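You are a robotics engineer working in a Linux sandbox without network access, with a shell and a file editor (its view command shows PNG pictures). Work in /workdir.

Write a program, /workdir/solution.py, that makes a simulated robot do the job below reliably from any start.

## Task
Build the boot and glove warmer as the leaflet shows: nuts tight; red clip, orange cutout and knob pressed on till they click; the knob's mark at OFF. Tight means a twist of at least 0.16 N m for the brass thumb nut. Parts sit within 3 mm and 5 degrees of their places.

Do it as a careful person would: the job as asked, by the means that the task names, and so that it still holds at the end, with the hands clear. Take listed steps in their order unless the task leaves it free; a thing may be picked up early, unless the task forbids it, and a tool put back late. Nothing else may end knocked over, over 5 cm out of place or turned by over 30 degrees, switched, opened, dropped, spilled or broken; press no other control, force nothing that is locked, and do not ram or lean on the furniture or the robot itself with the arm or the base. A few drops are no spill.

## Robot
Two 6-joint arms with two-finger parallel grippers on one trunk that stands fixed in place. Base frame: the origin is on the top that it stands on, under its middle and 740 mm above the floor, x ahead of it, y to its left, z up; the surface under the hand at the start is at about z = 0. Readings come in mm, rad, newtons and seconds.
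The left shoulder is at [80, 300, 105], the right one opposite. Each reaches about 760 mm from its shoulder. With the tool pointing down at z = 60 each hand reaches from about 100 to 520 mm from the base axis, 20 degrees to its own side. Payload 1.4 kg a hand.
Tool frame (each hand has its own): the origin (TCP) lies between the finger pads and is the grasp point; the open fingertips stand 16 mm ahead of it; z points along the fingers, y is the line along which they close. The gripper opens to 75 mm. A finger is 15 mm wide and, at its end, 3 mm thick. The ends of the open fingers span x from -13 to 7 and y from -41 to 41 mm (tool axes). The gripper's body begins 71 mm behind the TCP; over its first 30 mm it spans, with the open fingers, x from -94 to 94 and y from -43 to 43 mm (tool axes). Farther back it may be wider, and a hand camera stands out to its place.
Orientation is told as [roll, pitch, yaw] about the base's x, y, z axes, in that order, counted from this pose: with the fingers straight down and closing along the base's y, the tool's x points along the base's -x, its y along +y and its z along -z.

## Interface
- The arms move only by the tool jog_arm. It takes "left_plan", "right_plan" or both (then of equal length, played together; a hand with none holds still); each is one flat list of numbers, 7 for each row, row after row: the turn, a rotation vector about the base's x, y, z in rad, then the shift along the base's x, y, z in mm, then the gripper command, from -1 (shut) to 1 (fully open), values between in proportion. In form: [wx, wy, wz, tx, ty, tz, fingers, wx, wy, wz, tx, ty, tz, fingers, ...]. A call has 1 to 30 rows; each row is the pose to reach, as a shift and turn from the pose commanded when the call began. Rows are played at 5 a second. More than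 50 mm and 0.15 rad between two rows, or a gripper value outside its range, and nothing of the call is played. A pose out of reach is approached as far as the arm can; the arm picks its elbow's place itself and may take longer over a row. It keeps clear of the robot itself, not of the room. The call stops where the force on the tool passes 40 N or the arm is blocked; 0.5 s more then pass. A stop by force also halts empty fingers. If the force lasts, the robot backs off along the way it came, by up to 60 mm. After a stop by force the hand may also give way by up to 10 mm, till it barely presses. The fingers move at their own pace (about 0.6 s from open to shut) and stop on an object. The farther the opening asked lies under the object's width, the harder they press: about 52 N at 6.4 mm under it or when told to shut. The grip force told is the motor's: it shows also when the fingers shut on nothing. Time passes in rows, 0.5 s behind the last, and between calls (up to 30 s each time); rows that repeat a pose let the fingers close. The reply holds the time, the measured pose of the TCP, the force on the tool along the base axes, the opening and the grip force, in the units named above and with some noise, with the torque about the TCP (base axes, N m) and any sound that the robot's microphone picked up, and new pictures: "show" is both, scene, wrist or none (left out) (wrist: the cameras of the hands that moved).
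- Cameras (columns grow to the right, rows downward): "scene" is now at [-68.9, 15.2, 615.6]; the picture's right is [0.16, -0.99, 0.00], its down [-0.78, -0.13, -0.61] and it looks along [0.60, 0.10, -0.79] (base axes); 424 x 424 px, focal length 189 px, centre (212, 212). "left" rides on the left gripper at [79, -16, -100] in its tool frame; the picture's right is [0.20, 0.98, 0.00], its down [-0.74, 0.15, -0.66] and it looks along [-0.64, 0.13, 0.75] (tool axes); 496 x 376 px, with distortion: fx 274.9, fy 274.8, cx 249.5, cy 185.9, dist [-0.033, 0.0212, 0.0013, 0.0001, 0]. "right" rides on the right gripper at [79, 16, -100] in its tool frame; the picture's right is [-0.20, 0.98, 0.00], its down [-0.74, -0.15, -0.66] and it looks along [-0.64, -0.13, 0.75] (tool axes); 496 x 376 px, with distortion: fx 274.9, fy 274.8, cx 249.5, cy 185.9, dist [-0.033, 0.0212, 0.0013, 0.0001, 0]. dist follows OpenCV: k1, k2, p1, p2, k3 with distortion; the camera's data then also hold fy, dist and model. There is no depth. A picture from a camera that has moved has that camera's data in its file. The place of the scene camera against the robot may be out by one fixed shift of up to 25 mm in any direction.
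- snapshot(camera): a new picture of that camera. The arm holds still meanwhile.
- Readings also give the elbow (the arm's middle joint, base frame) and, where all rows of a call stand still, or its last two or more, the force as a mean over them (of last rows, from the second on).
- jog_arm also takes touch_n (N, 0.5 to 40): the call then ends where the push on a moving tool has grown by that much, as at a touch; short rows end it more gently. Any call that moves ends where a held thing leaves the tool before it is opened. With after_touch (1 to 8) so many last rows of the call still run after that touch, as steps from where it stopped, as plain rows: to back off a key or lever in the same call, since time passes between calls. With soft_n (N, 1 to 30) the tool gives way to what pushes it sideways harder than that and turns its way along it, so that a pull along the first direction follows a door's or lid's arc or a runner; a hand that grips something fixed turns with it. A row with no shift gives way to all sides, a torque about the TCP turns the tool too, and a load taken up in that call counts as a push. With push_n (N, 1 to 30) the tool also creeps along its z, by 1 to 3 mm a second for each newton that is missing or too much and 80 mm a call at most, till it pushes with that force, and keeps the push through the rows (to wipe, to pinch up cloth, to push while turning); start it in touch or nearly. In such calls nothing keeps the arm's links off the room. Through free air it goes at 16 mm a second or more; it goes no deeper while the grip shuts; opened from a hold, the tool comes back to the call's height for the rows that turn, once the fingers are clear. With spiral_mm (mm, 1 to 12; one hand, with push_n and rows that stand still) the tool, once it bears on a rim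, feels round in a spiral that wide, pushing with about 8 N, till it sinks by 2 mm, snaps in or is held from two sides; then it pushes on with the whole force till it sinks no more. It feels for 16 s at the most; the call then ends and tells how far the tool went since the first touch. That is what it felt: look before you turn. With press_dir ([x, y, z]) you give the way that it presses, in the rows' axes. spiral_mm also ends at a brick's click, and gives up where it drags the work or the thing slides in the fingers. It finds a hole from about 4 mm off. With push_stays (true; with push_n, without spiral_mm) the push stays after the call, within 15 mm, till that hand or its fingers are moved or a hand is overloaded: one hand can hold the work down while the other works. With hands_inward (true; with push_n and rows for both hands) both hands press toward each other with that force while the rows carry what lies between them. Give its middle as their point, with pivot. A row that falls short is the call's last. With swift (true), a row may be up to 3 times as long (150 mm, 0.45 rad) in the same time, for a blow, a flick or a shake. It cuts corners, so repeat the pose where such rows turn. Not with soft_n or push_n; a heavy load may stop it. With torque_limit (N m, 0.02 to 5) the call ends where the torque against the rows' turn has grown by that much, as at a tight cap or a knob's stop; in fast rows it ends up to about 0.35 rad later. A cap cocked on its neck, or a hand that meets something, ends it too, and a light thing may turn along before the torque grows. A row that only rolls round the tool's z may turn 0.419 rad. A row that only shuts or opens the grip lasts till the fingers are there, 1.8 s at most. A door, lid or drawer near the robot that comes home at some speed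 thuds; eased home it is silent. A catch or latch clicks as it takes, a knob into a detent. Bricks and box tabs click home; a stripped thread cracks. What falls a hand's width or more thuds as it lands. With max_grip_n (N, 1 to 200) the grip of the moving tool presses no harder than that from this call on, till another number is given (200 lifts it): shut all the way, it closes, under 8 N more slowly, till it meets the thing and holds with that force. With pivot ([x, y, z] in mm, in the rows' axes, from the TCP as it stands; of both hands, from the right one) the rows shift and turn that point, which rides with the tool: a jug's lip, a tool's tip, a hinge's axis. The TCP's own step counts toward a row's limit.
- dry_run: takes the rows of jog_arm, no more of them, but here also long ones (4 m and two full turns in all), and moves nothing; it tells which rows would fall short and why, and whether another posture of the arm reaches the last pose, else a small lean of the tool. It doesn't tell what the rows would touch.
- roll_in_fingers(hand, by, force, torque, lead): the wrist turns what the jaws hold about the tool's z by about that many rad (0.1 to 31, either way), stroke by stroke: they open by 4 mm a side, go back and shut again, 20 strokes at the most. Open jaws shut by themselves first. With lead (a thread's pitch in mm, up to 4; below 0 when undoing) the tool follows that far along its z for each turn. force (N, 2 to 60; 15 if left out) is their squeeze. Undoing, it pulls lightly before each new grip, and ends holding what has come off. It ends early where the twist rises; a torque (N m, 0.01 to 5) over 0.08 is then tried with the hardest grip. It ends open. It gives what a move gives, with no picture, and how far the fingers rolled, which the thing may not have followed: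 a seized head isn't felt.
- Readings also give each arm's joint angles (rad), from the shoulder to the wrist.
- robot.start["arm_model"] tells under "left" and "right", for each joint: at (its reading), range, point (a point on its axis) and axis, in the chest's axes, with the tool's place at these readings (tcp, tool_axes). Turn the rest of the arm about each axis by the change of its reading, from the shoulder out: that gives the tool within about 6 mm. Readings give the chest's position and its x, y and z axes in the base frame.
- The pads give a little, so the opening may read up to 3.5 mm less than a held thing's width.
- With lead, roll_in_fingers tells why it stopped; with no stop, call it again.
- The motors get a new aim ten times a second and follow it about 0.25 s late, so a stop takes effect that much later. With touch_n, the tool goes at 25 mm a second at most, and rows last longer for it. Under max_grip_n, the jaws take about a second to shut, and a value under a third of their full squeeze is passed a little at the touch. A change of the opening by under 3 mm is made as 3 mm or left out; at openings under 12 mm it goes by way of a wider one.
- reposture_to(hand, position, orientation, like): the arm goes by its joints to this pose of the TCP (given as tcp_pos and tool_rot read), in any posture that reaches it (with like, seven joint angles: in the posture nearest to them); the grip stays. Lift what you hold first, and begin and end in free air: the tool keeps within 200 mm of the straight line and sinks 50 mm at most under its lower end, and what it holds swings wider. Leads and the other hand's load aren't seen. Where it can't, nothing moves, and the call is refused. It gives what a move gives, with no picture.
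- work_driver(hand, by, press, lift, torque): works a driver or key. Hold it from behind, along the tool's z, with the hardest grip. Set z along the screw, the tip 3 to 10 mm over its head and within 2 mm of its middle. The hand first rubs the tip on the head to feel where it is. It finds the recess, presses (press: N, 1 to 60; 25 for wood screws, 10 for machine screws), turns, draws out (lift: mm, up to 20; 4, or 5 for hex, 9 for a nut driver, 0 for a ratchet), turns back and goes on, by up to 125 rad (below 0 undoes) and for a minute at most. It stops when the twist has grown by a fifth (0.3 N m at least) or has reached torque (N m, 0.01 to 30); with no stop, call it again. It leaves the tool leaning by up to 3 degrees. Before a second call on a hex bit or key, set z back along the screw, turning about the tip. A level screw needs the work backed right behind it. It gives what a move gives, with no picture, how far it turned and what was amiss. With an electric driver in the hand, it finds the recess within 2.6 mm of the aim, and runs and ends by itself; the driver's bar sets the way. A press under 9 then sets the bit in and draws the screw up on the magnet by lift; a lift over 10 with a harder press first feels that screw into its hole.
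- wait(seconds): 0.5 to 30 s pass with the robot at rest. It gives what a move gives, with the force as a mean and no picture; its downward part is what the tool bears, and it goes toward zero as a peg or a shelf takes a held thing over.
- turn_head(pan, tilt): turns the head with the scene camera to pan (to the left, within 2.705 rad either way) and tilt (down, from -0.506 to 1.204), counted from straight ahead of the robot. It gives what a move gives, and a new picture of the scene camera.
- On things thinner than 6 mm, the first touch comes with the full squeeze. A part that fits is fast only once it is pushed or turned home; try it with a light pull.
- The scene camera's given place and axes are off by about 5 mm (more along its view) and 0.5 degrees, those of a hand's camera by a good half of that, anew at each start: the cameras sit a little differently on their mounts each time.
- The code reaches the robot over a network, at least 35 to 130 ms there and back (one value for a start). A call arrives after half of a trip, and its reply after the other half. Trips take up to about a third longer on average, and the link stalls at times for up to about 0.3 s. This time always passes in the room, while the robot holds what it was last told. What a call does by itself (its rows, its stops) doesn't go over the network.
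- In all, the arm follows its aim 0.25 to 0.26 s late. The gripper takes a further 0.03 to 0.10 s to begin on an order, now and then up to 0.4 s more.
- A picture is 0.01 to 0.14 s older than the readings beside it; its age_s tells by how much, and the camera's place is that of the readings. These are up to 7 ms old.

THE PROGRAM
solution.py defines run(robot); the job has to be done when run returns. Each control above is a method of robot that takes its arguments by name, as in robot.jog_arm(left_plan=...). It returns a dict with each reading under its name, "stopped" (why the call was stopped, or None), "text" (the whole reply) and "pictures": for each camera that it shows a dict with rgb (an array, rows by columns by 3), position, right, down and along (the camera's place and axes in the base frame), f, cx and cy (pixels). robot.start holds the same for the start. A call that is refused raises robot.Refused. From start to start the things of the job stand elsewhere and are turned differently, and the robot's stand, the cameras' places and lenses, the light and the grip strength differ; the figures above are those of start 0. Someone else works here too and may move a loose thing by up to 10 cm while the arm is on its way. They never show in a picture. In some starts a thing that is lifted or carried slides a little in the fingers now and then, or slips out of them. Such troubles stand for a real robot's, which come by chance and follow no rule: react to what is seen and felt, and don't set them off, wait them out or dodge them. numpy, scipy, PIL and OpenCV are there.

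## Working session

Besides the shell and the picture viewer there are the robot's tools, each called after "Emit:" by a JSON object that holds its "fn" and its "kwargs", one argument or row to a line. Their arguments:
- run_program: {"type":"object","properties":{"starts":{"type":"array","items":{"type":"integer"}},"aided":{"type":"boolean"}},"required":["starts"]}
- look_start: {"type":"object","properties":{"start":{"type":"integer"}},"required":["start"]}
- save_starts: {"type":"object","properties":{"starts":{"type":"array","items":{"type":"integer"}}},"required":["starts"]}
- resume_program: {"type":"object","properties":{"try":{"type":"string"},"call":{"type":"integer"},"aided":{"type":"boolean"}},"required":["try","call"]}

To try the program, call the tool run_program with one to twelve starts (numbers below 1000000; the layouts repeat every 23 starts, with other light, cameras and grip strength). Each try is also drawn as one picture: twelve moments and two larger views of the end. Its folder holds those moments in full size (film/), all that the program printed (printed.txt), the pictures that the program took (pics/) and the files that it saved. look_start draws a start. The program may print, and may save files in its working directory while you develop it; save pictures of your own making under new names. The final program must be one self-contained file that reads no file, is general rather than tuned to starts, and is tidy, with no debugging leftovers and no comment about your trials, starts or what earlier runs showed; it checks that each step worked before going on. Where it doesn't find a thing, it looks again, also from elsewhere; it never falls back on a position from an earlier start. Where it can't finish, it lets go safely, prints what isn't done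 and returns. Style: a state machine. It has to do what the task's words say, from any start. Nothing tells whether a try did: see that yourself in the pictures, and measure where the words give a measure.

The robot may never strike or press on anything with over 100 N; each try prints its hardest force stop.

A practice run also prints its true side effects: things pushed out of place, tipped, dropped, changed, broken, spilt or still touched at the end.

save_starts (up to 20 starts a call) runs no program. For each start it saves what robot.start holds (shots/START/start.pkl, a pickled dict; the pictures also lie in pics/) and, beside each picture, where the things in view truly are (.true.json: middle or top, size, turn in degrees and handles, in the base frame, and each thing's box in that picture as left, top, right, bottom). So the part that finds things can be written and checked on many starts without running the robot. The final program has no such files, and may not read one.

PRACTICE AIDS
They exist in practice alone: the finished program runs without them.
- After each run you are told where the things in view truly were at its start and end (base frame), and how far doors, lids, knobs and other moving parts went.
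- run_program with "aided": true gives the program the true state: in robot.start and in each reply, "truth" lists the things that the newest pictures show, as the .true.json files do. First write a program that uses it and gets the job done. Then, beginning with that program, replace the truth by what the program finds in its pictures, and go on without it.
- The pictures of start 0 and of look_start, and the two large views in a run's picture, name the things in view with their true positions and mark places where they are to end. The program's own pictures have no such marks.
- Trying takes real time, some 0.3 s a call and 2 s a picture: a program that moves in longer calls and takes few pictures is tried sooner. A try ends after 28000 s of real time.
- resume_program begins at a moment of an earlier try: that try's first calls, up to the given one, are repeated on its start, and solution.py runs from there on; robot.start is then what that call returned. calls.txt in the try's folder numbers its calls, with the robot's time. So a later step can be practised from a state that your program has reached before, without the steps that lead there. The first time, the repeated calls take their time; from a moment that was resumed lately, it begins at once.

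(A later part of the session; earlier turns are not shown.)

```bash
cd /workdir && cat src/a_head.py src/c_models.py
```

```text
"""Builds the boot and glove warmer with two arms.

Units are mm, rad, N and s. A pose is a 4 x 4 matrix; most helpers also take stacks of them.
"""
import itertools
from collections import Counter
from contextlib import suppress
from dataclasses import dataclass
from functools import cache, cached_property, lru_cache

import cv2
import numpy as np
from scipy.sparse.csgraph import dijkstra
from scipy.spatial import ConvexHull
from scipy.spatial.transform import Rotation

X, Y, Z = np.eye(3)
HERE = np.eye(4)
rad = np.radians


# ---------------------------------------------------------------- poses

def norm(v):
    return np.linalg.norm(v, axis=-1)


def unit(v):
    return v / np.maximum(norm(v), 1e-9)[..., None]


def turn(rotvec):
    """Rotation matrices of rotation vectors."""
    rotvec = np.array(rotvec, float)
    return Rotation.from_rotvec(rotvec.reshape(-1, 3)).as_matrix().reshape(rotvec.shape + (3,))


def about(axis, angle):
    return turn(np.multiply.outer(angle, axis))


def rotvec_of(rot):
    return Rotation.from_matrix(np.array(rot).reshape(-1, 3, 3)).as_rotvec().reshape(rot.shape[:-1])


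def pose(place=(0, 0, 0), rot=np.eye(3)):
    place = np.asarray(place, float)
    out = np.zeros(np.broadcast_shapes(place.shape[:-1], rot.shape[:-2]) + (4, 4))
    out[..., :3, :3], out[..., :3, 3], out[..., 3, 3] = rot, place, 1
    return out


def at(T):
    return T[..., :3, 3]


def axes(T):
    return T[..., :3, :3]


def inv(T):
    back = np.swapaxes(axes(T), -1, -2)
    return pose(-(back @ at(T)[..., None])[..., 0], back)


def carry(T, points):
    """Points (n, 3) of a frame, in the frame that holds its pose."""
    return np.asarray(points, float) @ np.swapaxes(axes(T), -1, -2) + at(T)[..., None, :]


def shifted(T, shift):
    return pose(at(T) + shift, axes(T))


def nudged(T, step):
    """The pose turned about its own origin by step[:3] and shifted by step[3:], in the outer axes."""
    return pose(at(T) + step[..., 3:], turn(step[..., :3]) @ axes(T))


def gap(A, B):
    """The step that nudges A into B."""
    return np.concatenate([rotvec_of(axes(B) @ np.swapaxes(axes(A), -1, -2)), at(B) - at(A)], -1)


def planar_moves(reach, step, yaws):
    """A grid of nudges in the level plane."""
    spread = np.arange(-reach, reach + 1, step)
    return np.array(list(itertools.product([0], [0], rad(yaws), spread, spread, [0])))


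def aligning(a, b):
    """The smallest rotation that takes direction a to direction b."""
    axis = np.cross(a, b + 1e-7 * np.roll(a, 1) + 1e-7 * X)
    return about(unit(axis), np.arctan2(norm(axis), a @ b))


def heading(v):
    return np.arctan2(v[..., 1], v[..., 0])


def wrap(angle):
    return (angle + np.pi) % (2 * np.pi) - np.pi


# ---------------------------------------------------------------- arm kinematics

HANDS = ("left", "right")
SIDE = {"left": 1, "right": -1}
DOWN = np.diag([-1.0, 1.0, -1.0])
SHOULDER = np.array([20.0, 0, 105])
UPPER_ARM = np.array([0, 0, 264.0])
FOREARM = np.array([245.0, 0, 60])
WRIST = np.array([0, 0, -74.0])
HAND = np.array([-44.0, 0, -166.3])
JOINT_MIN = np.array([-2.5, -1.45, 0.34, -1.53, -1.45, -2.04])
JOINT_MAX = np.array([2.5, 2.0, 2.95, 1.53, 1.45, 2.04])


def base_of(hand):
    return np.array([60.0, 300 * SIDE[hand], 0])


def linkage(hand, q):
    """Tool pose, a point on each joint's axis and the axes. Joints count alike on both arms."""
    q = np.asarray(q, float)
    swing = about(Z, q[..., 0])
    upper = swing @ about(Y, q[..., 1])
    fore = upper @ about(Y, q[..., 2] - np.pi / 2)
    wrist = fore @ about(Y, q[..., 3] - np.pi / 2)
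    yawed = wrist @ about(X, q[..., 4])
    rolled = yawed @ about(Z, q[..., 5])
    root = np.broadcast_to(base_of(hand), q.shape[:-1] + (3,))
    shoulder = root + swing @ SHOULDER
    elbow = shoulder + upper @ UPPER_ARM
    bend = elbow + fore @ FOREARM
    centre = bend + wrist @ WRIST
    points = np.stack([root, shoulder, elbow, bend, centre, centre], -2)
    dirs = np.stack([swing @ Z, swing @ Y, swing @ Y, swing @ Y, wrist @ X, yawed @ Z], -2)
    return pose(centre + rolled @ HAND, rolled @ DOWN), points, dirs


def forward(hand, q):
    return linkage(hand, q)[0]


def jacobian(hand, q, point=None):
    """Turn and shift of a point that rides on the tool (default: the TCP), for each joint."""
    tool, points, dirs = linkage(hand, q)
    point = at(tool) if point is None else point
    return np.swapaxes(np.concatenate([dirs, np.cross(dirs, point[..., None, :] - points)], -1), -1, -2)


def inverse(hand, T):
    """Joint angles for tool poses; the elbow's angle is 0 where a pose is out of reach."""
    rolled = axes(T) @ DOWN
    centre = at(T) - rolled @ HAND - base_of(hand)
    swing = heading(centre)
    rest = about(Z, -swing) @ rolled
    pitch = np.arctan2(rest[..., 0, 2], rest[..., 2, 2])
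    out = norm(centre[..., :2]) - WRIST[2] * np.sin(pitch) - SHOULDER[0]
    up = centre[..., 2] - WRIST[2] * np.cos(pitch) - SHOULDER[2]
    a, b = norm(UPPER_ARM), norm(FOREARM)
    cosine = (out ** 2 + up ** 2 - a * a - b * b) / (2 * a * b)
    bent = np.arccos(np.clip(cosine, -1, 1))
    shoulder = np.arctan2(out, up) - np.arctan2(b * np.sin(bent), a + b * np.cos(bent))
    elbow = bent + np.arctan2(FOREARM[2], FOREARM[0])
    return np.stack([swing, shoulder, np.where(cosine < 1, elbow, 0), wrap(pitch + np.pi - shoulder - elbow),
                     -np.arcsin(np.clip(rest[..., 1, 2], -1, 1)), np.arctan2(rest[..., 1, 0], rest[..., 1, 1])], -1)


def weight_torque(hand, q):
    """The torque (N m) that the arm's own weight puts on each joint."""
    tool, points, dirs = linkage(hand, q)
    middles = (points[..., 1:4, :] + points[..., 2:5, :]) / 2
    masses = np.concatenate([middles, carry(tool, [[-44, 0, -131], [-25, 0, -85]])], -2)
    weights = np.array([1.47, 0.98, 0.47, 0.4, 0.75]) * 9.81e-3 * (np.arange(1, 6) >= np.arange(6)[:, None])
    levers = np.einsum("jm,...mk->...jk", weights, masses) - weights.sum(1)[:, None] * points
    return (np.cross(levers, -Z) * dirs).sum(-1)


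# ---------------------------------------------------------------- the fixtures, in the frame of the case's middle

BOARD_TOP = 6.0
FLOOR, RIM, CONSOLE_TOP, GUIDE_TOP, STUD_TOP = 12.0, 66.0, 36.0, 28.0, 88.0
SPINDLE, SOCKET, SHAFT = (0, 62), (54, 5), (-110, 0)
STUDS = ((0, 108), (0, -108))
HEATER_SLOT, DUST_SLOT, CHARCOAL_SLOT = (5, 12.6), (-36, 6.6), (-72, 8.6)
TABLE, WITHIN_REACH = np.array([[-410, -605], [380, 605]]), np.array([[-380, -605], [300, 605]])


def case_solid():
    pieces = [Box((-130, -80), (-65, 65), (BOARD_TOP, CONSOLE_TOP), "white", fillet=1.0),
              Box((-127, -82), (-60, 60), (CONSOLE_TOP - 0.01, CONSOLE_TOP), "black", solid=False),
              Box((-76, 76), (-126, 126), (BOARD_TOP, FLOOR), "silver", drawn=False),
              Tube(14, (FLOOR, 22), xy=SPINDLE), Tube(3, (22, 56), xy=SPINDLE),
              Tube(11.5, (FLOOR, 22), bore=8.5, xy=SOCKET), Tube(3, (CONSOLE_TOP, 46), xy=SHAFT)]
    for s in (-1, 1):
        pieces += [Box((76 * s, 80 * s), (-120, 120), (BOARD_TOP, RIM), "white", fillet=1.0),
                   Box((-70, 70), (126 * s, 130 * s), (BOARD_TOP, RIM), "white", fillet=1.0)]
        pieces += [Tube(10, (BOARD_TOP, RIM), "white", xy=(70 * s, 120 * t), drawn=False) for t in (-1, 1)]
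        for y, half in (HEATER_SLOT, DUST_SLOT, CHARCOAL_SLOT):
            pieces.append(Box((28.6 * s, 31.6 * s), (y - half - 3, y + half + 3), (FLOOR, GUIDE_TOP), "white"))
            pieces += [Box((12.4 * s, 28.6 * s), (y + half * t, y + (half + 3) * t), (FLOOR, GUIDE_TOP), "white")
                       for t in (-1, 1)]
    for stud in STUDS:
        pieces += [Tube(7, (FLOOR, RIM), xy=stud), Tube(4, (RIM, STUD_TOP), xy=stud)]
    return Solid(*pieces, spacing=3.0)


CASE = case_solid()
BULK = Solid(Box((-80, 80), (-130, 130), (0, RIM)))
BOARD = Solid(Box((-155, 155), (-425, 425), (0, BOARD_TOP), "board"), spacing=8.0)
PEGS = Solid(*[Tube(radius, (BOARD_TOP, 22), "black", xy=(120, y), fillet=1.0)
               for y, radius in ((180, 9.3), (250, 9.3), (320, 12.3), (390, 12.3))])

# The leaflet leans back on its stand; its frame lies under the middle of its lower edge.
LEANING = pose((0, 0, 6), about(Y, rad(30)))
SHEET = Solid(Box((0, 3), (-210, 210), (0, 297), "white"), spacing=10.0)
LEAFLET = Solid(Hull([(x, y, z) for y in (-213, 213) for x, z in ((-5, 0), (-3, 8), (147, 267), (190, 0))]))
LEAFLET_PLACE = pose((174, 0, 0))

# The head's post and the arms' feet, in the base frame, and the berth that the robot wants round the feet.
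TRUNK = Solid(Tube(48, (0, 30)), Box((-110, 25), (-30, 30), (0, 700)),
              *[piece for side in (-1, 1) for piece in (Box((22, 96), (198 * side, 402 * side), (0, 22)),
                                                        Tube(58, (0, 140), xy=(60, 300 * side)))])
BERTH = Solid(*[Tube(98, (0, 135), xy=(60, 300 * side)) for side in (-1, 1)])


# ---------------------------------------------------------------- the hand

# A finger in sections: tool z, front and back along tool x, thickness.
FINGER = np.array([[16.5, 6.5, -6, 2.8], [-12, 6.5, -25, 6.6], [-48, 7, -58, 23], [-64, 8.5, -94, 24]])
WIDEST = 75.0


def hand_solid(opening):
    pieces = [Hull(list(itertools.product((8.5, -94), (-62, 62), (-63, -100))))]
    for side, k in itertools.product((-1, 1), range(len(FINGER) - 1)):
        pieces.append(Hull([(x, side * (opening / 2 + y), z) for z, front, back, thick in FINGER[k:k + 2]
                            for x in (front, back) for y in (0, thick)]))
    return Solid(*pieces)


@cache
def hand_balls(hand, opening):
    """Rows of centre and radius that fill the hand, in the tool's frame."""
    balls = []
    for z in (15, 11, 7, 2, -3, -9, -15, -22, -30, -39, -49, -58):
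        front, back, thick = (np.interp(-z, -FINGER[:, 0], column) for column in FINGER.T[1:])
        count = int((front - back - thick) / max(4.5, 0.7 * thick)) + 2
        balls += [(x, side * (opening + thick) / 2, z, thick / 2) for side in (-1, 1)
                  for x in np.linspace(back + thick / 2, front - thick / 2, count)]
    half = max(46, opening / 2 + 24)
    balls += [(x, y, -82, 19) for x in (-76, -54, -32, -10) for y in np.linspace(18 - half, half - 18, 4)]
    balls += [(x, y, z, 4) for x in (-91, 6) for y in np.linspace(3 - half, half - 3, 5) for z in (-67, -97)]
    lens, side = np.array([79, -16 * SIDE[hand], -100]), SIDE[hand]
    sides = np.array([[0.2 * side, 0.98, 0], [-0.74, 0.15 * side, -0.66], [-0.64, 0.13 * side, 0.75]])
    balls += [(*(lens + np.array(corner) @ sides), 9)
              for corner in itertools.product((-15, 0, 15), (-15, 0, 15), (-5, -19))]
    balls += [(-44, 0, -122, 44), (-44, 0, -166, 50), (10, -6 * side, -118, 26), (48, -12 * side, -120, 26)]
    return np.array(balls)


def arm_balls(hand, q, opening, load=None):
    """Centres (..., n, 3) and radii of the balls that fill an arm, its hand and a load (balls in the tool's frame)."""
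    tool, joints, _ = linkage(hand, q)
    riding = hand_balls(hand, round(opening))
    riding = riding if load is None else np.vstack([riding, load])
    shares = np.array([[0.4, 0.6, 0, 0], [0, 1, 0, 0], [0, 0.75, 0.25, 0], [0, 0.5, 0.5, 0], [0, 0.25, 0.75, 0],
                       [0, 0, 1, 0]])
    centres = np.concatenate([shares @ joints[..., 1:5, :], carry(tool, riding[:, :3])], -2)
    return centres, np.r_[[50, 70, 60, 55, 50, 48], riding[:, 3]]


# ---------------------------------------------------------------- the parts, each upright on its own origin

UPRIGHT, UPSIDE_DOWN, ON_ITS_SIDE, ON_ITS_END = np.eye(3), about(X, np.pi), about(X, np.pi / 2), about(Y, np.pi / 2)
ALL_ROUND = about(Z, rad(np.arange(0, 360, 15)))
HALF_TURNS = np.array([np.eye(3), about(Z, np.pi), about(X, np.pi), about(Y, np.pi)])


class Kind:
    """A kind of part: its solid, the turns that leave it alike, the ways it can lie and be held.

    A hold is a direction of closing (a turn about the part's z), a width, heights on the part's axis and depths
    in the fingers. The grasps come as an array of tool poses: one row for each way of holding, with its alike copies.
    """

    def __init__(self, name, solid, alike, rests, holds, pitches=np.arange(-135, 136, 7.5)):
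        self.name, self.solid, self.rests, self.holds, self.pitches = name, solid, rests, holds, pitches
        self.colour = solid.pieces[0].colour
        self.middle = (solid.lo + solid.hi) / 2
        self.size = solid.hi - solid.lo
        self.round = isinstance(solid.pieces[0], Tube)
        self.alike = pose(self.middle - alike @ self.middle, alike)

    @cached_property
    def grasps(self):
        """Tool poses in the part's frame, widths and costs."""
        rows = []
        for yaw, width, heights, depths in self.holds:
            for height, depth, pitch in itertools.product(heights, depths, rad(self.pitches)):
                rot = about(Z, yaw) @ about(Y, pitch) @ DOWN
                tool = pose(height * Z - rot @ (-1.5, 0, depth), rot)
                balls = hand_balls("left", round(width + 8))
                if (self.solid.distance(carry(tool, balls[:, :3])) - balls[:, 3]).min() > 2:
                    rows.append((self.alike @ tool, width, 0.03 * depth + 0.1 * heights.index(height)))
        return tuple(np.array(column) for column in zip(*rows))

    def likest(self, T, wanted):
        """Of the poses that look like T, the nearest to the wanted one."""
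        if len(self.alike) >= len(ALL_ROUND):
            copies = T @ self.alike[::len(ALL_ROUND)]
            copies = np.array([pose(at(T), aligning(axes(wanted) @ Z, axes(T) @ Z) @ axes(wanted)) for T in copies])
        else:
            copies = T @ self.alike
        return copies[norm(gap(wanted, copies)[:, :3]).argmin()]

    def middle_of(self, T):
        return carry(T, [self.middle])[..., 0, :]


def block(name, colour, thickness, height, face):
    solid = Solid(Box((-28, 28), (-thickness / 2, thickness / 2), (0, height), colour, fillet=1.0),
                  Box((-24.5, 24.5), (-thickness / 2 - 0.02, thickness / 2 + 0.02), (3.5, height - 3.5), face,
                      drawn=False, solid=False))
    holds = [(0, thickness, [height - 12, height - 6], [6]),
             (np.pi / 2, 56, [height - 12, height / 2], [6, 11, 14, 16])]
    return Kind(name, solid, HALF_TURNS, (UPRIGHT, ON_ITS_SIDE, ON_ITS_END), holds)


def pipe(name, radius, length):
    solid = Solid(Tube(radius + 0.1, (0, length), "white", bore=radius - 3, fillet=0.8), spacing=3.0)
    holds = [(0, 2 * radius, [length - 14, length - 35, length / 2], [2, 10])]
    return Kind(name, solid, np.concatenate([ALL_ROUND, ALL_ROUND @ UPSIDE_DOWN]), (UPRIGHT, ON_ITS_SIDE), holds)


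def nozzle(name, colour, radius, dome):
    solid = Solid(Tube(radius, (0, 52), colour, fillet=0.5, dome=dome), Tube(radius - 3.5, (-0.02, 0), solid=False))
    return Kind(name, solid, ALL_ROUND, (UPRIGHT, ON_ITS_SIDE), [(0, 2 * radius, [27, 18], [2, 9])])


EVERY_WAY = (UPRIGHT, ON_ITS_SIDE, UPSIDE_DOWN)
CUTOUT = Kind("orange cutout", Solid(Tube(8, (0, 30), "orange", fillet=1.5, dome=1.8),
                                     Tube(8.02, (1, 9), "silver", solid=False), spacing=1.5),
              ALL_ROUND, EVERY_WAY, [(0, 16, [22, 26, 15], [8, 11, 13])])
FAN = Kind("fan wheel", Solid(Tube(28, (26.5, 28), "white", bore=20), Tube(28, (0, 1.5), "white"),
                              Tube(8.7, (1.5, 28), "white", bore=3.7), Tube(27, (1.5, 26.5), bore=21, drawn=False)),
           ALL_ROUND, EVERY_WAY, [(0, 56, [16, 21], [6, 11])])
HEATER = block("heater", "copper", 24, 40, "silver")
CLIP = Kind("red clip", Solid(Tube(7.85, (0, 12), "red", fillet=1.1, dome=1.5),
                              Tube(3, (-0.02, 0), "black", solid=False), spacing=1.5),
            ALL_ROUND, EVERY_WAY, [(0, 16, [7, 9], [11, 13])])
DUST_FILTER = block("dust filter", "green", 12, 46, "white")
CHARCOAL_FILTER = block("charcoal filter", "black", 16, 46, "black")
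DECK_TOP = RIM + 6
LONG_SOCKETS, SHORT_SOCKETS = ((42, 52), (42, -52)), ((-42, 52), (-42, -52))
DECK = Kind("deck", Solid(Box((-80, 80), (-130, 130), (0, 6), "black"),
                          Box((-7, 7), (-22, 22), (6, 32), "black", fillet=2.5, drawn=False),
                          *[Tube(20, (6, 26), "blue", bore=16.5, xy=xy, fillet=0.5) for xy in LONG_SOCKETS],
                          *[Tube(17, (6, 26), "yellow", bore=13.5, xy=xy, fillet=0.5) for xy in SHORT_SOCKETS],
                          *[Tube(4.7, (5.99, 6), xy=xy, solid=False) for xy in STUDS], spacing=3.5),
            HALF_TURNS[:1], (UPRIGHT,), [(yaw, 14, [21], [6]) for yaw in (np.pi / 2, -np.pi / 2)],
            np.arange(-45, 46, 7.5))
KNOB_TOP = 19.5
KNOB = Kind("knob", Solid(Tube(13.7, (0, KNOB_TOP), "white", fillet=1.2, dome=1.6),
                          Tube(3, (-0.02, 0), "black", solid=False),
                          Box((1.5, 12), (-1.3, 1.3), (KNOB_TOP, KNOB_TOP + 0.02), "red", drawn=False, solid=False),
                          spacing=2.0),
            HALF_TURNS[:1], EVERY_WAY, [(yaw, 28, [11], [10]) for yaw in rad(np.arange(0, 360, 15))],
            np.arange(-135, 136, 15))
NUT = Kind("thumb nut", Solid(Tube(14.55, (5, 16.2), "brass", bore=4.2, fillet=0.4, dome=0.9),
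                              Tube(10, (0, 5), "brass", bore=4.2), spacing=2.0),
           ALL_ROUND, EVERY_WAY, [(0, 30, [10], [10, 13])])
SHORT_PIPE, LONG_PIPE = pipe("short pipe", 13, 90), pipe("long pipe", 16, 150)
YELLOW_NOZZLE, BLUE_NOZZLE = nozzle("yellow nozzle", "yellow", 17, 15.2), nozzle("blue nozzle", "blue", 20, 16.2)


@dataclass(eq=False)
class Step:
    """A part to fit."""
    kind: Kind
    seat: np.ndarray     # its pose in the case's frame
    depth: float         # how far it goes in
    caught: float        # lower than this over its seat, it has surely found its way in
    push: float          # the hardest push that it may need
    onto: Kind = None    # the kind of part that takes it, where that isn't the case

    @property
    def clicks(self):
        return self.kind in (CUTOUT, CLIP, KNOB)

    @property
    def snug(self):
        """Whether it rubs all the way in, so that drawing it out would lift the case."""
        return self.kind in (SHORT_PIPE, LONG_PIPE)

    @property
    def home(self):
        """How high over its seat a push may leave it."""
        return self.caught if self.kind is NUT else 2.5


STEPS = [Step(CUTOUT, pose((*SOCKET, FLOOR)), 10, 5.5, 36),
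         Step(FAN, pose((*SPINDLE, 22)), 34, 14, 8),
         Step(HEATER, pose((0, HEATER_SLOT[0], FLOOR)), 16, 8, 8),
         Step(CLIP, pose((*SPINDLE, 50)), 6, 3, 36),
         Step(DUST_FILTER, pose((0, DUST_SLOT[0], FLOOR)), 16, 8, 8),
         Step(CHARCOAL_FILTER, pose((0, CHARCOAL_SLOT[0], FLOOR)), 16, 8, 8),
         Step(DECK, pose((0, 0, RIM)), 22, 9, 5),
         Step(KNOB, pose((*SHAFT, CONSOLE_TOP)), 10, 5, 36),
         *[Step(NUT, pose((*xy, DECK_TOP)), 18, 10.5, 3) for xy in STUDS],
         *[Step(SHORT_PIPE, pose((*xy, DECK_TOP)), 20, 16, 32, DECK) for xy in SHORT_SOCKETS],
         *[Step(LONG_PIPE, pose((*xy, DECK_TOP)), 20, 16, 32, DECK) for xy in LONG_SOCKETS],
         *[Step(YELLOW_NOZZLE, pose((*xy, DECK_TOP + 74)), 16, 9, 16, SHORT_PIPE) for xy in SHORT_SOCKETS],
         *[Step(BLUE_NOZZLE, pose((*xy, DECK_TOP + 134)), 16, 9, 16, LONG_PIPE) for xy in LONG_SOCKETS]]
KIT = Counter(step.kind for step in STEPS)
```

```bash
cd /workdir && cat src/f_bench.py src/g_plan.py
```

```text
# ---------------------------------------------------------------- the arms and the room they have

STIFFNESS = np.array([80, 80, 80, 10, 10, 10]) * 1000.0


class Arm:
    """An arm's readings, what it was last told, and its geometry in the board's frame."""

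    def __init__(self, hand, reading):
        self.hand, self.cal, self.q = hand, None, None
        self.drift, self.bias = np.zeros(6), np.zeros(6)
        self.read(reading)
        self.aim, self.adrift, self.asked = self.q, True, WIDEST
        self.part, self.hold, self.width, self.belief = None, None, 0.0, None
        picture = reading["pictures"][hand]
        self.mount = inv(forward(hand, self.q)) @ camera_of(picture)
        self.lens = View(picture, HERE, tool=inv(self.mount), opening=WIDEST)

    def read(self, reading):
        tool = Rotation.from_euler("xyz", reading[f"{self.hand}_tool_rot"]).as_matrix() @ DOWN
        q = inverse(self.hand, pose(reading[f"{self.hand}_tcp_pos"], tool))
        if self.q is not None:
            self.drift = np.clip(self.drift + (q - self.q) / 0.004, -1, 1)
        self.q, self.opening = q, reading[f"{self.hand}_gripper_width"]
        self.force, self.moment = (np.array(reading[f"{self.hand}_{name}"], float) for name in ("force", "moment"))

    @property
    def tool(self):
        return self.cal.tool(self.hand, self.q, self.drift)

    @property
    def root(self):
        return carry(self.cal.footing(self.hand), [base_of(self.hand)])[0]

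    @property
    def emptied(self):
        """Whether the part that the hand should hold is gone."""
        return self.part is not None and self.opening < self.width - 7

    @property
    def load(self):
        """The balls of the held part, in the tool's frame."""
        return None if self.part is None else riding(self.part.kind, self.hold)

    def tool_at(self, q):
        return self.cal.tool(self.hand, q)

    def joints(self, tool):
        """The readings at which the tool truly has these poses."""
        q = inverse(self.hand, inv(self.cal.footing(self.hand)) @ tool)
        return q - self.cal.bend(self.hand, q)

    def balls(self, q, opening, load=None):
        centres, radii = arm_balls(self.hand, q + self.cal.bend(self.hand, q), opening, load)
        return carry(self.cal.footing(self.hand), centres), radii

    def room(self, q, things, cap, opening=None):
        """How far the arm, with what it holds, keeps from things at these joint angles, up to cap."""
        return clearance(*self.balls(q, opening or self.opening, self.load), things, cap)

    def giving(self, q, force, point):
        """What to add to the joints' aim so that a point on the tool pushes with this force."""
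        back = inv(self.cal.footing(self.hand))
        rates = jacobian(self.hand, q + self.cal.bend(self.hand, q), carry(back, [point])[0])
        return (axes(back) @ force) @ rates[..., 3:, :] / STIFFNESS


def riding(kind, hold):
    """A part's balls in the frame in which it has the pose hold."""
    return np.c_[carry(hold, kind.solid.balls[:, :3]), kind.solid.balls[:, 3]]


def leeway(q):
    """How far joint angles are from the nearest end of a joint's range."""
    return np.minimum(q - JOINT_MIN, JOINT_MAX - q).min(-1)


def clearance(centres, radii, things, cap=30.0):
    """For each set of balls, its least distance from the table and the (solid, pose) pairs, up to cap."""
    least = np.minimum((centres[..., 2] - radii).min(-1), cap)
    lo, hi = (centres - radii[:, None]).min(1) - cap, (centres + radii[:, None]).max(1) + cap
    for solid, T in things:
        corners = carry(T, solid.corners)
        near = np.flatnonzero((lo < corners.max(0)).all(1) & (hi > corners.min(0)).all(1) & (least > 0))
        if len(near):
            local = carry(inv(T), centres[near])
            reach = radii + least[near, None]
            sets, balls = np.nonzero(np.maximum(solid.lo - local, local - solid.hi).max(-1) < reach)
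            if len(sets):
                np.minimum.at(least, near[sets], solid.distance(local[sets, balls]) - radii[balls])
    return least


@dataclass(eq=False)
class Part:
    """A part that has been found: its pose, and its step once it is fitted."""
    kind: Kind
    T: np.ndarray
    step: Step = None

    @property
    def middle(self):
        return self.kind.middle_of(self.T)


ROOM = Solid(Box((TABLE[1, 0] + 10, 900), (-1200, 1200), (0, 900)), Box((-900, 900), (720, 1200), (0, 900)),
             Box((-900, 900), (-760, -1200), (0, 900)))


class Bench:
    """What stands on the table, as far as it is known. Unseen is a box in which anything may stand, or None."""

    def __init__(self, cal, arms):
        self.cal, self.arms = cal, arms
        self.case, self.leaflet, self.parts, self.unseen = HERE, LEAFLET_PLACE, [], Solid(Box(*TABLE.T, (0, 160)))

    @property
    def fitted(self):
        return [part for part in self.parts if part.step]

    @property
    def loose(self):
        return [part for part in self.parts if not part.step and part not in [arm.part for arm in self.arms]]

    @property
    def missing(self):
        return KIT - Counter(part.kind for part in self.parts)

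    def seat(self, step):
        return self.case @ step.seat

    def carrier(self, step):
        """The fitted part that takes a step's part; None where the case itself does."""
        return min((part for part in self.fitted if part.kind is step.onto),
                   key=lambda part: norm(at(part.step.seat) - at(step.seat)), default=None)

    def move_case(self, T):
        """Notes that the case, and all that is fitted to it, has slid on the board."""
        T = pose(at(T) * [1, 1, 0], about(Z, heading(axes(T) @ X)))
        for part in self.fitted:
            part.T = T @ inv(self.case) @ part.T
        self.case = T

    def ground(self):
        return Ground([(BOARD, HERE), (CASE, self.case)] + [(part.kind.solid, part.T) for part in self.fitted])

    def standing(self, without=()):
        """The fixtures and the parts that no hand holds, as (solid, pose) pairs."""
        return [(CASE, self.case), (BOARD, HERE), (PEGS, HERE), (LEAFLET, self.leaflet)] + [
            (part.kind.solid, part.T) for part in self.fitted + self.loose if part not in without]

    def obstacles(self, arm=None, without=()):
        """All that is known to be in a hand's way; for a given arm also the other arm."""
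        things = self.standing(without) + [(TRUNK, self.cal.base()), (BERTH, self.cal.base()), (ROOM, HERE)]
        for other in self.arms if arm else ():
            if other is not arm:
                things.append((Solid(Balls(*other.balls(other.q, other.opening, other.load))), HERE))
        return things


# ---------------------------------------------------------------- routes through free air

JOINT_REACH = np.array([350, 380, 380, 230, 180, 110])


class Router:
    """Finds short ways in joint space that keep an arm, and what it holds, clear of things."""
    MARGIN = 16.0

    def __init__(self, arm, things, rng):
        self.arm, self.things, self.rng = arm, things, rng

    def room(self, q):
        return self.arm.room(q, self.things, self.MARGIN + 2)

    def route(self, start, goal):
        """The waypoints after start, or None. Near a tight start or goal the margin is eased."""
        ends = np.array([start, goal])
        tight = np.minimum(self.room(ends) - 0.5, self.MARGIN)

        def free(q):
            away = norm((q[:, None] - ends) * JOINT_REACH)
            return self.room(q) >= np.minimum((tight + 0.15 * np.maximum(away - 15, 0)).min(1), self.MARGIN)

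        def linked(a, b):
            count = int(norm((b - a) * JOINT_REACH) / 12) + 2
            q = np.linspace(a, b, count)
            return free(q[count // 4::max(1, count // 4)]).all() and free(q).all()

        if linked(start, goal):
            return [goal]
        for count, spread in ((70, 0.6), (160, 1.0), (300, 1.6)):
            shares = np.clip(self.rng.uniform(-0.4, 1.4, (4 * count, 1)), 0, 1)
            noise = self.rng.normal(0, [0.2, 0.4, 0.4, 0.4, 0.2, 0.3], (4 * count, 6)) - [0, 0.2, 0.1, 0.1, 0, 0]
            nodes = start + shares * (goal - start) + noise * spread * self.rng.uniform(0.15, 1, shares.shape)
            nodes = nodes[leeway(nodes) > 0.02]
            nodes = np.vstack([ends, nodes[free(nodes)][:count]])
            lengths = norm((nodes[:, None] - nodes) * JOINT_REACH) + 30
            known = set()
            for _ in range(4 * count):
                before = dijkstra(lengths, indices=1, return_predecessors=True)[1]
                if before[0] < 0:
                    break
                path = [0]
                while path[-1] != 1:
                    path.append(before[path[-1]])
                for a, b in zip(path, path[1:]):
                    if (a, b) not in known and not linked(nodes[a], nodes[b]):
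                        lengths[a, b] = lengths[b, a] = 0
                        break
                    known.add((a, b))
                else:
                    return list(nodes[path[1:]])
        return None


# ---------------------------------------------------------------- choosing grasps and where to change them

BACK = 40.0
LIFT = 30.0
BARE = Ground([(BOARD, HERE)])


def backed(tool, distance):
    return tool @ pose((0, 0, -distance))


@dataclass(eq=False)
class Spot:
    """A pose for a part: where it lies, where it may be set down to be taken anew, or its seat."""
    T: np.ndarray
    step: Step = None
    toll: float = 0.0

    @property
    def lift(self):
        return self.step.depth + 20 if self.step else LIFT

    @property
    def back(self):
        return 0.75 * BACK if self.step else BACK

    def opening(self, width, spare):
        return min(WIDEST, width + (7 if self.step else spare))


@dataclass
class Plan:
    """The next transfer of a part: the tool's pose on the part, and the part's poses at its start and end."""
    cost: float
    part: Part
    arm: Arm
    grasp: np.ndarray
    width: float
    spare: float
    source: Spot
    target: Spot

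    @property
    def half_done(self):
        """Whether the part is in the seat that it is meant for already."""
        miss = gap(self.part.kind.likest(self.target.T, self.part.T), self.part.T)
        step = self.target.step
        return step is not None and norm(miss[:3]) < rad(7) and norm(miss[3:5]) < 4 and miss[5] < step.depth - 2


class Planner:
    """Finds the cheapest chain of transfers that takes a part to its seat."""
    TRANSFER = 2.5

    def __init__(self, bench, part, setbacks=0, least=0.8, spare=13, without=()):
        """Least is the room that the hand needs, and spare how much wider than the part it opens.

        After setbacks chance has a say, so that other grasps come up.
        """
        self.bench, self.part, self.kind, self.least, self.spare = bench, part, part.kind, least, spare
        self.grasps, self.widths, self.prices = self.kind.grasps
        self.prices = self.prices + np.random.default_rng(setbacks).random(len(self.prices)) * min(setbacks // 2, 3)
        self.things = bench.obstacles(without=[part, *without])
        self.holder = next((arm for arm in bench.arms if arm.part is part), None)
        if self.holder:
            self.grasps = np.concatenate([[self.kind.alike @ inv(self.holder.hold)], self.grasps])
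            self.widths, self.prices = np.r_[self.holder.width, self.widths], np.r_[1.0, self.prices]
        self.spots, self.costs, self.checked, held = [], [], [], None
        if self.holder:
            held = np.full((2, *self.grasps.shape[:2]), np.inf, np.float32)
            held[bench.arms.index(self.holder), 0, 0] = 0
        self.add(Spot(part.T), held)

    def add(self, spot, costs=None):
        self.spots.append(spot)
        self.costs.append(np.array([self.reach(arm, spot) for arm in self.bench.arms]) if costs is None else costs)
        self.checked.append(np.full(self.costs[-1].shape, costs is not None))

    def reach(self, arm, spot):
        """What each grasp costs at a spot as far as the joints go."""
        tools = spot.T @ self.grasps
        costs = np.full(tools.shape[:2], np.inf, np.float32)
        usable = (tools[..., 2, 2] < 0.1) & (tools[..., 2, 3] + 79 * tools[..., 2, 0] - 100 * tools[..., 2, 2] > 25)
        usable[usable] = leeway(inverse(arm.hand, inv(arm.cal.footing(arm.hand)) @ tools[usable])) > 0
        if usable.any():
            tools = tools[usable]
            q = arm.joints(np.array([tools, backed(tools, spot.back), shifted(tools, spot.lift * Z)]))
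            room, slant = leeway(q).min(0), 1 + tools[:, 2, 2]
            cost = 1.5 * slant + 0.4 * np.abs(tools[:, 2, 1]) + 0.05 * np.abs(q[0, :, 4:]).sum(1)
            cost += (norm(at(tools)[:, :2] - arm.root[:2]) / 550) ** 4 + 0.3 * np.exp(-room / 0.06)
            if spot.step:
                giving = arm.giving(q[0], -spot.step.push * Z, at(spot.T))
                room = np.minimum(room, leeway(q[0] + giving) + 0.03)
                cost += 1.5 * slant + 4 * norm(giving[:, 3:])
            costs[usable] = np.where(room > 0.035, cost, np.inf)
        return costs

    def check(self, k, side, partner):
        """Adds the cost of tight room to the most promising grasps of one arm at a spot."""
        spot, arm, costs = self.spots[k], self.bench.arms[side], self.costs[k][side]
        rank = np.where(self.checked[k][side], np.inf, costs + partner[:, None])
        best = np.argsort(rank, None)[:min(120, np.isfinite(rank).sum())]
        families, copies = np.unravel_index(best, rank.shape)
        for width in np.unique(self.widths[families]):
            which = families[self.widths[families] == width], copies[self.widths[families] == width]
            tools = spot.T @ self.grasps[which]
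            room = np.full(len(tools), 12.0)
            wide = spot.opening(width, self.spare)
            for opening, back, lift, spare in ((wide, 0, 0, 0), (width, 0, 0, 0), (wide, 0.3, 0, 0), (wide, 0.6, 0, 0),
                                               (wide, 1, 0, 2), (width, 0, 0.5, 0), (width, 0, 1, 2)):
                alive = room > self.least
                if alive.any():
                    q = arm.joints(shifted(backed(tools[alive], back * spot.back), lift * spot.lift * Z))
                    room[alive] = np.minimum(room[alive], clearance(*arm.balls(q, opening), self.things, 12) - spare)
            costs[which] += np.where(room > self.least, 1.5 * np.exp(-room / 3), np.inf)
            self.checked[k][side][which] = True

    def search(self, goals):
        """The first transfer of the cheapest chain from the first spot to one of the goals, or None."""
        def links(k):
            return (best + best[k] + self.prices).min((1, 2)) + self.TRANSFER + (tolls + tolls[k]) / 2

        best, tolls = np.array([costs.min(2) for costs in self.costs]), np.array([spot.toll for spot in self.spots])
        lengths = np.array([links(k) for k in range(len(best))])
        while True:
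            total, after, _ = dijkstra(np.where(np.isfinite(lengths), lengths, 0), indices=goals, min_only=True,
                                       return_predecessors=True)
            if after[0] < 0:
                return None
            legs, k = [], 0
            while k not in goals:
                both = best[k] + best[after[k]] + self.prices
                legs.append((k, after[k], *np.unravel_index(both.argmin(), both.shape)))
                k = after[k]
            open_ends = [(k, other, side) for a, b, side, family in legs for k, other in ((a, b), (b, a))
                         if not self.checked[k][side, family, self.costs[k][side, family].argmin()]]
            if not open_ends:
                break
            for k, other, side in open_ends:
                self.check(k, side, best[other, side] + self.prices)
                best[k] = self.costs[k].min(2)
                lengths[k] = lengths[:, k] = links(k)
        a, b, side, family = legs[0]
        ends = [Spot(self.spots[k].T @ self.kind.alike[self.costs[k][side, family].argmin()], self.spots[k].step)
                for k in (a, b)]
        return Plan(total[0], self.part, self.bench.arms[side], self.grasps[family, 0], self.widths[family], self.spare,
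                    *ends)

    def free_places(self, count, away):
        """Flat, free places at least this far from the part: some that suit each arm and some that suit both."""
        radius = norm(self.kind.size[:2]) / 2 if self.kind.rests == (UPRIGHT,) else self.kind.size.max() / 2
        grid = np.array(list(itertools.product(range(-280, 281, 15), range(-525, 526, 15), [0.0])))
        ground = BARE.under(grid[:, None] + (radius + 8) * np.array([X, Y, -X, -Y, X + Y, -X - Y]))
        flat = (np.ptp(ground, axis=1) == 0) & on_table(grid + 100 * (X + Y)) & on_table(grid - 100 * (X + Y))
        grid = grid[flat & (norm((grid - self.part.middle)[:, :2]) >= away)]
        grid[:, 2] = BARE.under(grid)
        others = [(solid, T) for solid, T in self.things if solid is not BOARD]
        room = np.min([solid.distance(carry(inv(T), grid + 12 * Z)) for solid, T in others], 0) - radius
        strain = np.array([np.abs(norm(grid[:, :2] - arm.root[:2]) - 270) / 150 for arm in self.bench.arms]) ** 2
        places = []
        for worth in (*strain, strain.max(0)):
            worth = np.where(room > 14, worth + 2 * np.exp(-room / 30) + norm(grid - self.part.middle) / 800, np.inf)
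            for _ in range(count):
                if np.isfinite(worth.min(initial=np.inf)):
                    places.append(grid[worth.argmin()])
                    worth[norm(grid - places[-1]) < 60] = np.inf
        return places

    def add_stages(self, rests, count, away=0):
        for place, rest in itertools.product(self.free_places(count, away), rests):
            upright = abs(rest[2, 2]) > 0.9
            alike = len(self.kind.alike)
            yaws = [0] if upright and alike >= 24 else range(0, 180 if alike in (4, 48) else 360, 30)
            toll = (0 if upright else 1.5 if self.kind.round else 0.3) + norm(place - self.part.middle) / 1500
            for yaw in yaws:
                self.add(Spot(BARE.laid(self.kind, about(Z, rad(yaw)) @ rest, place), toll=toll))

    def to_seat(self, step):
        """The next transfer on the way to a step's seat, or None."""
        self.add(Spot(self.bench.seat(step), step))
        plan = self.search([1])
        for rests, count, enough in (((UPRIGHT,), 2, 6), (self.kind.rests, 2, 16), (self.kind.rests[:2], 5, np.inf)):
            if plan is None or plan.cost > enough:
                self.add_stages(rests, count)
                plan = self.search([1])
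        return plan

    def aside(self, away):
        """A transfer to a free place at least this far off, or None."""
        self.add_stages(self.kind.rests[:2], 3, away)
        return self.search(range(1, len(self.spots))) if len(self.spots) > 1 else None
```

```bash
cd /workdir && cat src/h_rig.py
```

```text
# ---------------------------------------------------------------- driving the robot

class Setback(Exception):
    """Something didn't go as planned; the state machine looks again and decides anew."""


class Stop(Setback):
    """The robot ended a move early."""


SHAKE = np.array([0.7, 1, -1, 1, 1, 1])
FRICTION = np.array([5, 10, 10, 10, 9, 9]) * 1e-3


def shaking(amplitudes):
    """Offsets of the joints' aim that change sign from row to row and so break the joints' friction."""
    return np.outer(amplitudes * (-1) ** np.arange(len(amplitudes)), SHAKE)


class Rig:
    """The robot's calls, in joint angles and in the board's frame."""

    def __init__(self, robot):
        self.robot, self.rng = robot, np.random.default_rng(0)
        self.arms = [Arm(hand, robot.start) for hand in HANDS]
        self.cal = self.bench = None
        self.heard = ""

    def anchor(self, board):
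        """Sets up the board's frame from its rough pose in the base frame."""
        self.cal = Calibration({arm.hand: arm.mount for arm in self.arms}, board)
        self.bench = Bench(self.cal, self.arms)
        for arm in self.arms:
            arm.cal = self.cal

    @property
    def clicked(self):
        return "snap" in self.heard or "click" in self.heard

    def take(self, reply):
        for arm in self.arms:
            arm.read(reply)
        self.heard += reply["text"]
        return reply

    def jog(self, arm, rows, **options):
        """Plays rows of joint angles, with more rows put in where two lie too far apart."""
        rows = list(np.clip(rows, JOINT_MIN - 0.03, JOINT_MAX + 0.03))
        longest = np.array([0.148, 49.0]) * (3 if options.get("swift") else 1)
        while rows:
            steps = gap(forward(arm.hand, arm.aim), forward(arm.hand, np.array(rows[:30])))
            count = np.argmax(np.r_[norm(steps[:, :3]) > 2.6, True][1:]) + 1
            strides = norm(np.diff(steps[:count], axis=0, prepend=np.zeros((1, 6))).reshape(-1, 2, 3))
            if (strides > longest).any():
                k = (strides > longest).any(1).argmax()
                rows.insert(k, (rows[k] + (rows[k - 1] if k else arm.aim)) / 2)
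                continue
            plan = np.c_[steps[:count], np.full(count, 2 * arm.asked / WIDEST - 1)]
            reply = self.take(self.robot.jog_arm(**{f"{arm.hand}_plan": plan.ravel().tolist()}, **options))
            trace(arm, np.array(rows[:count]), options)  #DEV
            arm.aim, rows = rows[count - 1], rows[count:]
            if reply["stopped"] or "out of reach" in reply["text"]:
                dbg('STOP', remarks(reply), arm.aim, arm.q)  #DEV
                arm.aim, arm.adrift = arm.q, True
                raise Stop(f"the {arm.hand} arm was stopped: {reply['stopped'] or 'out of reach'}")

    def resync(self, arm):
        """Makes the commanded pose known again, which a stop or a call of the robot's own leaves in doubt."""
        tool = forward(arm.hand, arm.aim)
        turned = Rotation.from_matrix(axes(tool) @ DOWN).as_euler("xyz")
        with suppress(self.robot.Refused):
            self.take(self.robot.reposture_to(hand=arm.hand, position=at(tool).tolist(), orientation=turned.tolist()))
            arm.adrift = False

    @staticmethod
    def paced(arm, path, pace):
        """Rows along a finely sampled path that start and end gently, about pace mm apart at the fastest."""
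        steps = gap(forward(arm.hand, path[:-1]), forward(arm.hand, path[1:]))
        way = np.r_[0, np.cumsum(np.maximum(norm(steps[:, 3:]) / pace, norm(steps[:, :3]) / min(0.13, pace / 250)))]
        count = int(np.ceil(way[-1] + min(1.0, way[-1])))
        speeds = np.minimum(1, 0.5 + np.minimum(np.arange(count), np.arange(count)[::-1]))
        marks = way[-1] * np.cumsum(speeds) / max(speeds.sum(), 1e-9)
        return np.array([np.interp(marks, way, column) for column in path.T]).T if count else path[-1:]

    def travel(self, arm, goal, pace=42.0):
        """Goes through free air to these joint angles."""
        if arm.adrift:
            self.resync(arm)
        things, unseen = self.bench.obstacles(arm), [(self.bench.unseen, HERE)]
        if self.bench.unseen and arm.room(np.array([arm.aim, goal]), unseen, 1).min() > 0:
            things += unseen
        route = Router(arm, things, self.rng).route(arm.aim, goal)
        if route is None:
            raise Setback(f"no free way for the {arm.hand} arm")
        legs = zip([arm.aim] + route, route)
        self.jog(arm, np.vstack([self.paced(arm, np.linspace(a, b, 30), pace) for a, b in legs] + [goal]))

    def rise(self, arm):
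        """Lifts a hand from its start, high above all that may stand on the table."""
        start = forward(arm.hand, arm.aim)
        outward = unit((at(start) - base_of(arm.hand)) * [1, 1, 0])
        first = np.r_[np.cross(outward, Z) * rad(20), 85 * Z - 10 * outward]
        second = np.r_[np.cross(outward, Z) * rad(30), (235 - at(start)[2]) * Z - 70 * outward]
        path = nudged(start, np.vstack([np.linspace(0 * first, first, 12), np.linspace(first, second, 12)]))
        self.resync(arm)
        self.jog(arm, self.paced(arm, inverse(arm.hand, path), 30))

    def park(self, arm):
        rest = np.array([0.6 * SIDE[arm.hand], -0.6, 1.6, 1.4, 0, 0])
        if np.abs(arm.aim - rest).max() > 0.05:
            self.travel(arm, rest)

    def make_room(self, arm):
        """Parks the other arm."""
        self.park(self.arms[1 - self.arms.index(arm)])

    def grip(self, arm, opening, force=200):
        if abs(opening - arm.asked) > 1:
            arm.asked = opening
            self.jog(arm, arm.aim[None], max_grip_n=force)

    def glide(self, arm, *tools, pace=14.0):
        """Goes straight from one pose of the tool to the next, as far as the joints allow."""
        tools = [arm.tool_at(arm.q), *tools]
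        path = arm.joints(np.concatenate([nudged(a, np.linspace(0, 1, 20)[:, None] * gap(a, b))
                                          for a, b in zip(tools, tools[1:])]))
        reached = np.r_[leeway(path) > min(0, leeway(path[0]) - 0.005), False].argmin()
        self.follow(arm, self.paced(arm, path[:max(2, reached)], pace))

    def trim(self, arm, tool):
        """Makes up for what the joints have fallen short of a pose of the tool."""
        for _ in range(2):
            if norm(at(tool) - at(arm.tool)) > 1.2:
                miss, lag = arm.joints(tool) - arm.joints(arm.tool), arm.aim - arm.q
                turning = (miss * arm.drift < 0) & (np.abs(miss) > 0.002)
                lag = np.where(turning, arm.bias + 0.8 * FRICTION * np.sign(miss), lag)
                self.jog(arm, [arm.q + np.clip(miss + lag, -0.03, 0.03)] * 2)
            dbg('  trim', deg(gap(arm.tool, tool)))  #DEV

    def follow(self, arm, rows, extra=0.0, **options):
        """Plays rows, aiming ahead by what friction holds each joint back."""
        if arm.adrift:
            self.resync(arm)
        rows = np.vstack([rows, rows[-1]])
        before = np.vstack([[arm.q] * 3, rows])[:len(rows)]
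        self.jog(arm, rows + FRICTION * np.tanh((rows - before) / 0.004) + arm.bias + extra, **options)

    def settle(self, arm, tool):
        """Shakes the arm to rest at a nearby pose of the tool."""
        goal = arm.joints(tool)
        self.jog(arm, goal + arm.bias + shaking(np.r_[np.linspace(0.03, 0.005, 12), 0]))
        arm.drift = np.zeros(6)
        arm.bias = np.clip(arm.bias + 0.3 * (goal - arm.q), -0.02, 0.02)

    def look(self, arm, learn=True):
        """Takes a picture with a hand's camera and learns from the fixtures in it. Gives the view, truly placed."""
        picture = self.robot.snapshot(camera=arm.hand)["pictures"][arm.hand]
        tool = arm.tool
        view = View(picture, tool @ self.cal.mount(arm.hand), arm.hand, arm.q, arm.drift, tool, arm.opening)
        others = [(part.kind.solid, tool @ arm.hold if part is arm.part else part.T) for part in self.bench.parts]
        view.sighting = fit = self.cal.sight(view, [(CASE, self.bench.case), (BOARD, HERE)], others)
        if fit.support > 0.5 and fit.count > (200 if self.cal.slack(view) > 4 else 40):
            if learn:
                self.cal.learn(view, fit)
            view.camera = fit.T if fit.count > 200 else self.cal.camera(arm.hand, arm.q, arm.drift)
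        keep(view, self)  #DEV
        return view


# ---------------------------------------------------------------- choosing where to look from

def viewpoints(arm, rng, count):
    """Random joint angles at which the hand is well over the table and its camera looks down."""
    q = rng.uniform([-1.7, -0.9, 0.6, -0.6, -0.7, -1.95], [1.7, 1.0, 2.4, 1.48, 0.7, 1.95], (4 * count, 6))
    tool = forward(arm.hand, q)
    q = q[(tool[:, 2, 3] > 90) & (tool[:, 2, 3] < 380) & (tool[:, 2, 2] < -0.45)][:count]
    ahead = at(forward(arm.hand, q)) - base_of(arm.hand)
    return q[(ahead[:, 0] > 20) & (norm(ahead[:, :2]) > 130)]


def sight_quality(arm, q, points, blockers=()):
    """How well each point shows from each set of joint angles, from 0 to 1."""
    cameras = arm.cal.camera(arm.hand, q)
    local = carry(inv(cameras), points)
    pixels = arm.lens.project(local)
    spots = np.clip(pixels, 0, arm.lens.size - 1).astype(int) // 2
    seen = arm.lens.framed(pixels, 12) & arm.lens.open_to_view[spots[..., 1], spots[..., 0]]
    sight = at(cameras)[:, None] - points + 1e-7
    for solid, T in blockers:
        rays, starts = sight[seen] @ axes(T), np.broadcast_to(carry(inv(T), points), sight.shape)[seen]
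        seen[seen] = ~np.any([piece.entry(starts, rays, 1.0) < 1 for piece in solid.bulk], 0)
    distance = norm(sight)
    return seen * np.clip((750 - distance) / 400, 0, 1) * np.clip(sight[..., 2] / distance / 0.35 - 1, 0, 1)
```

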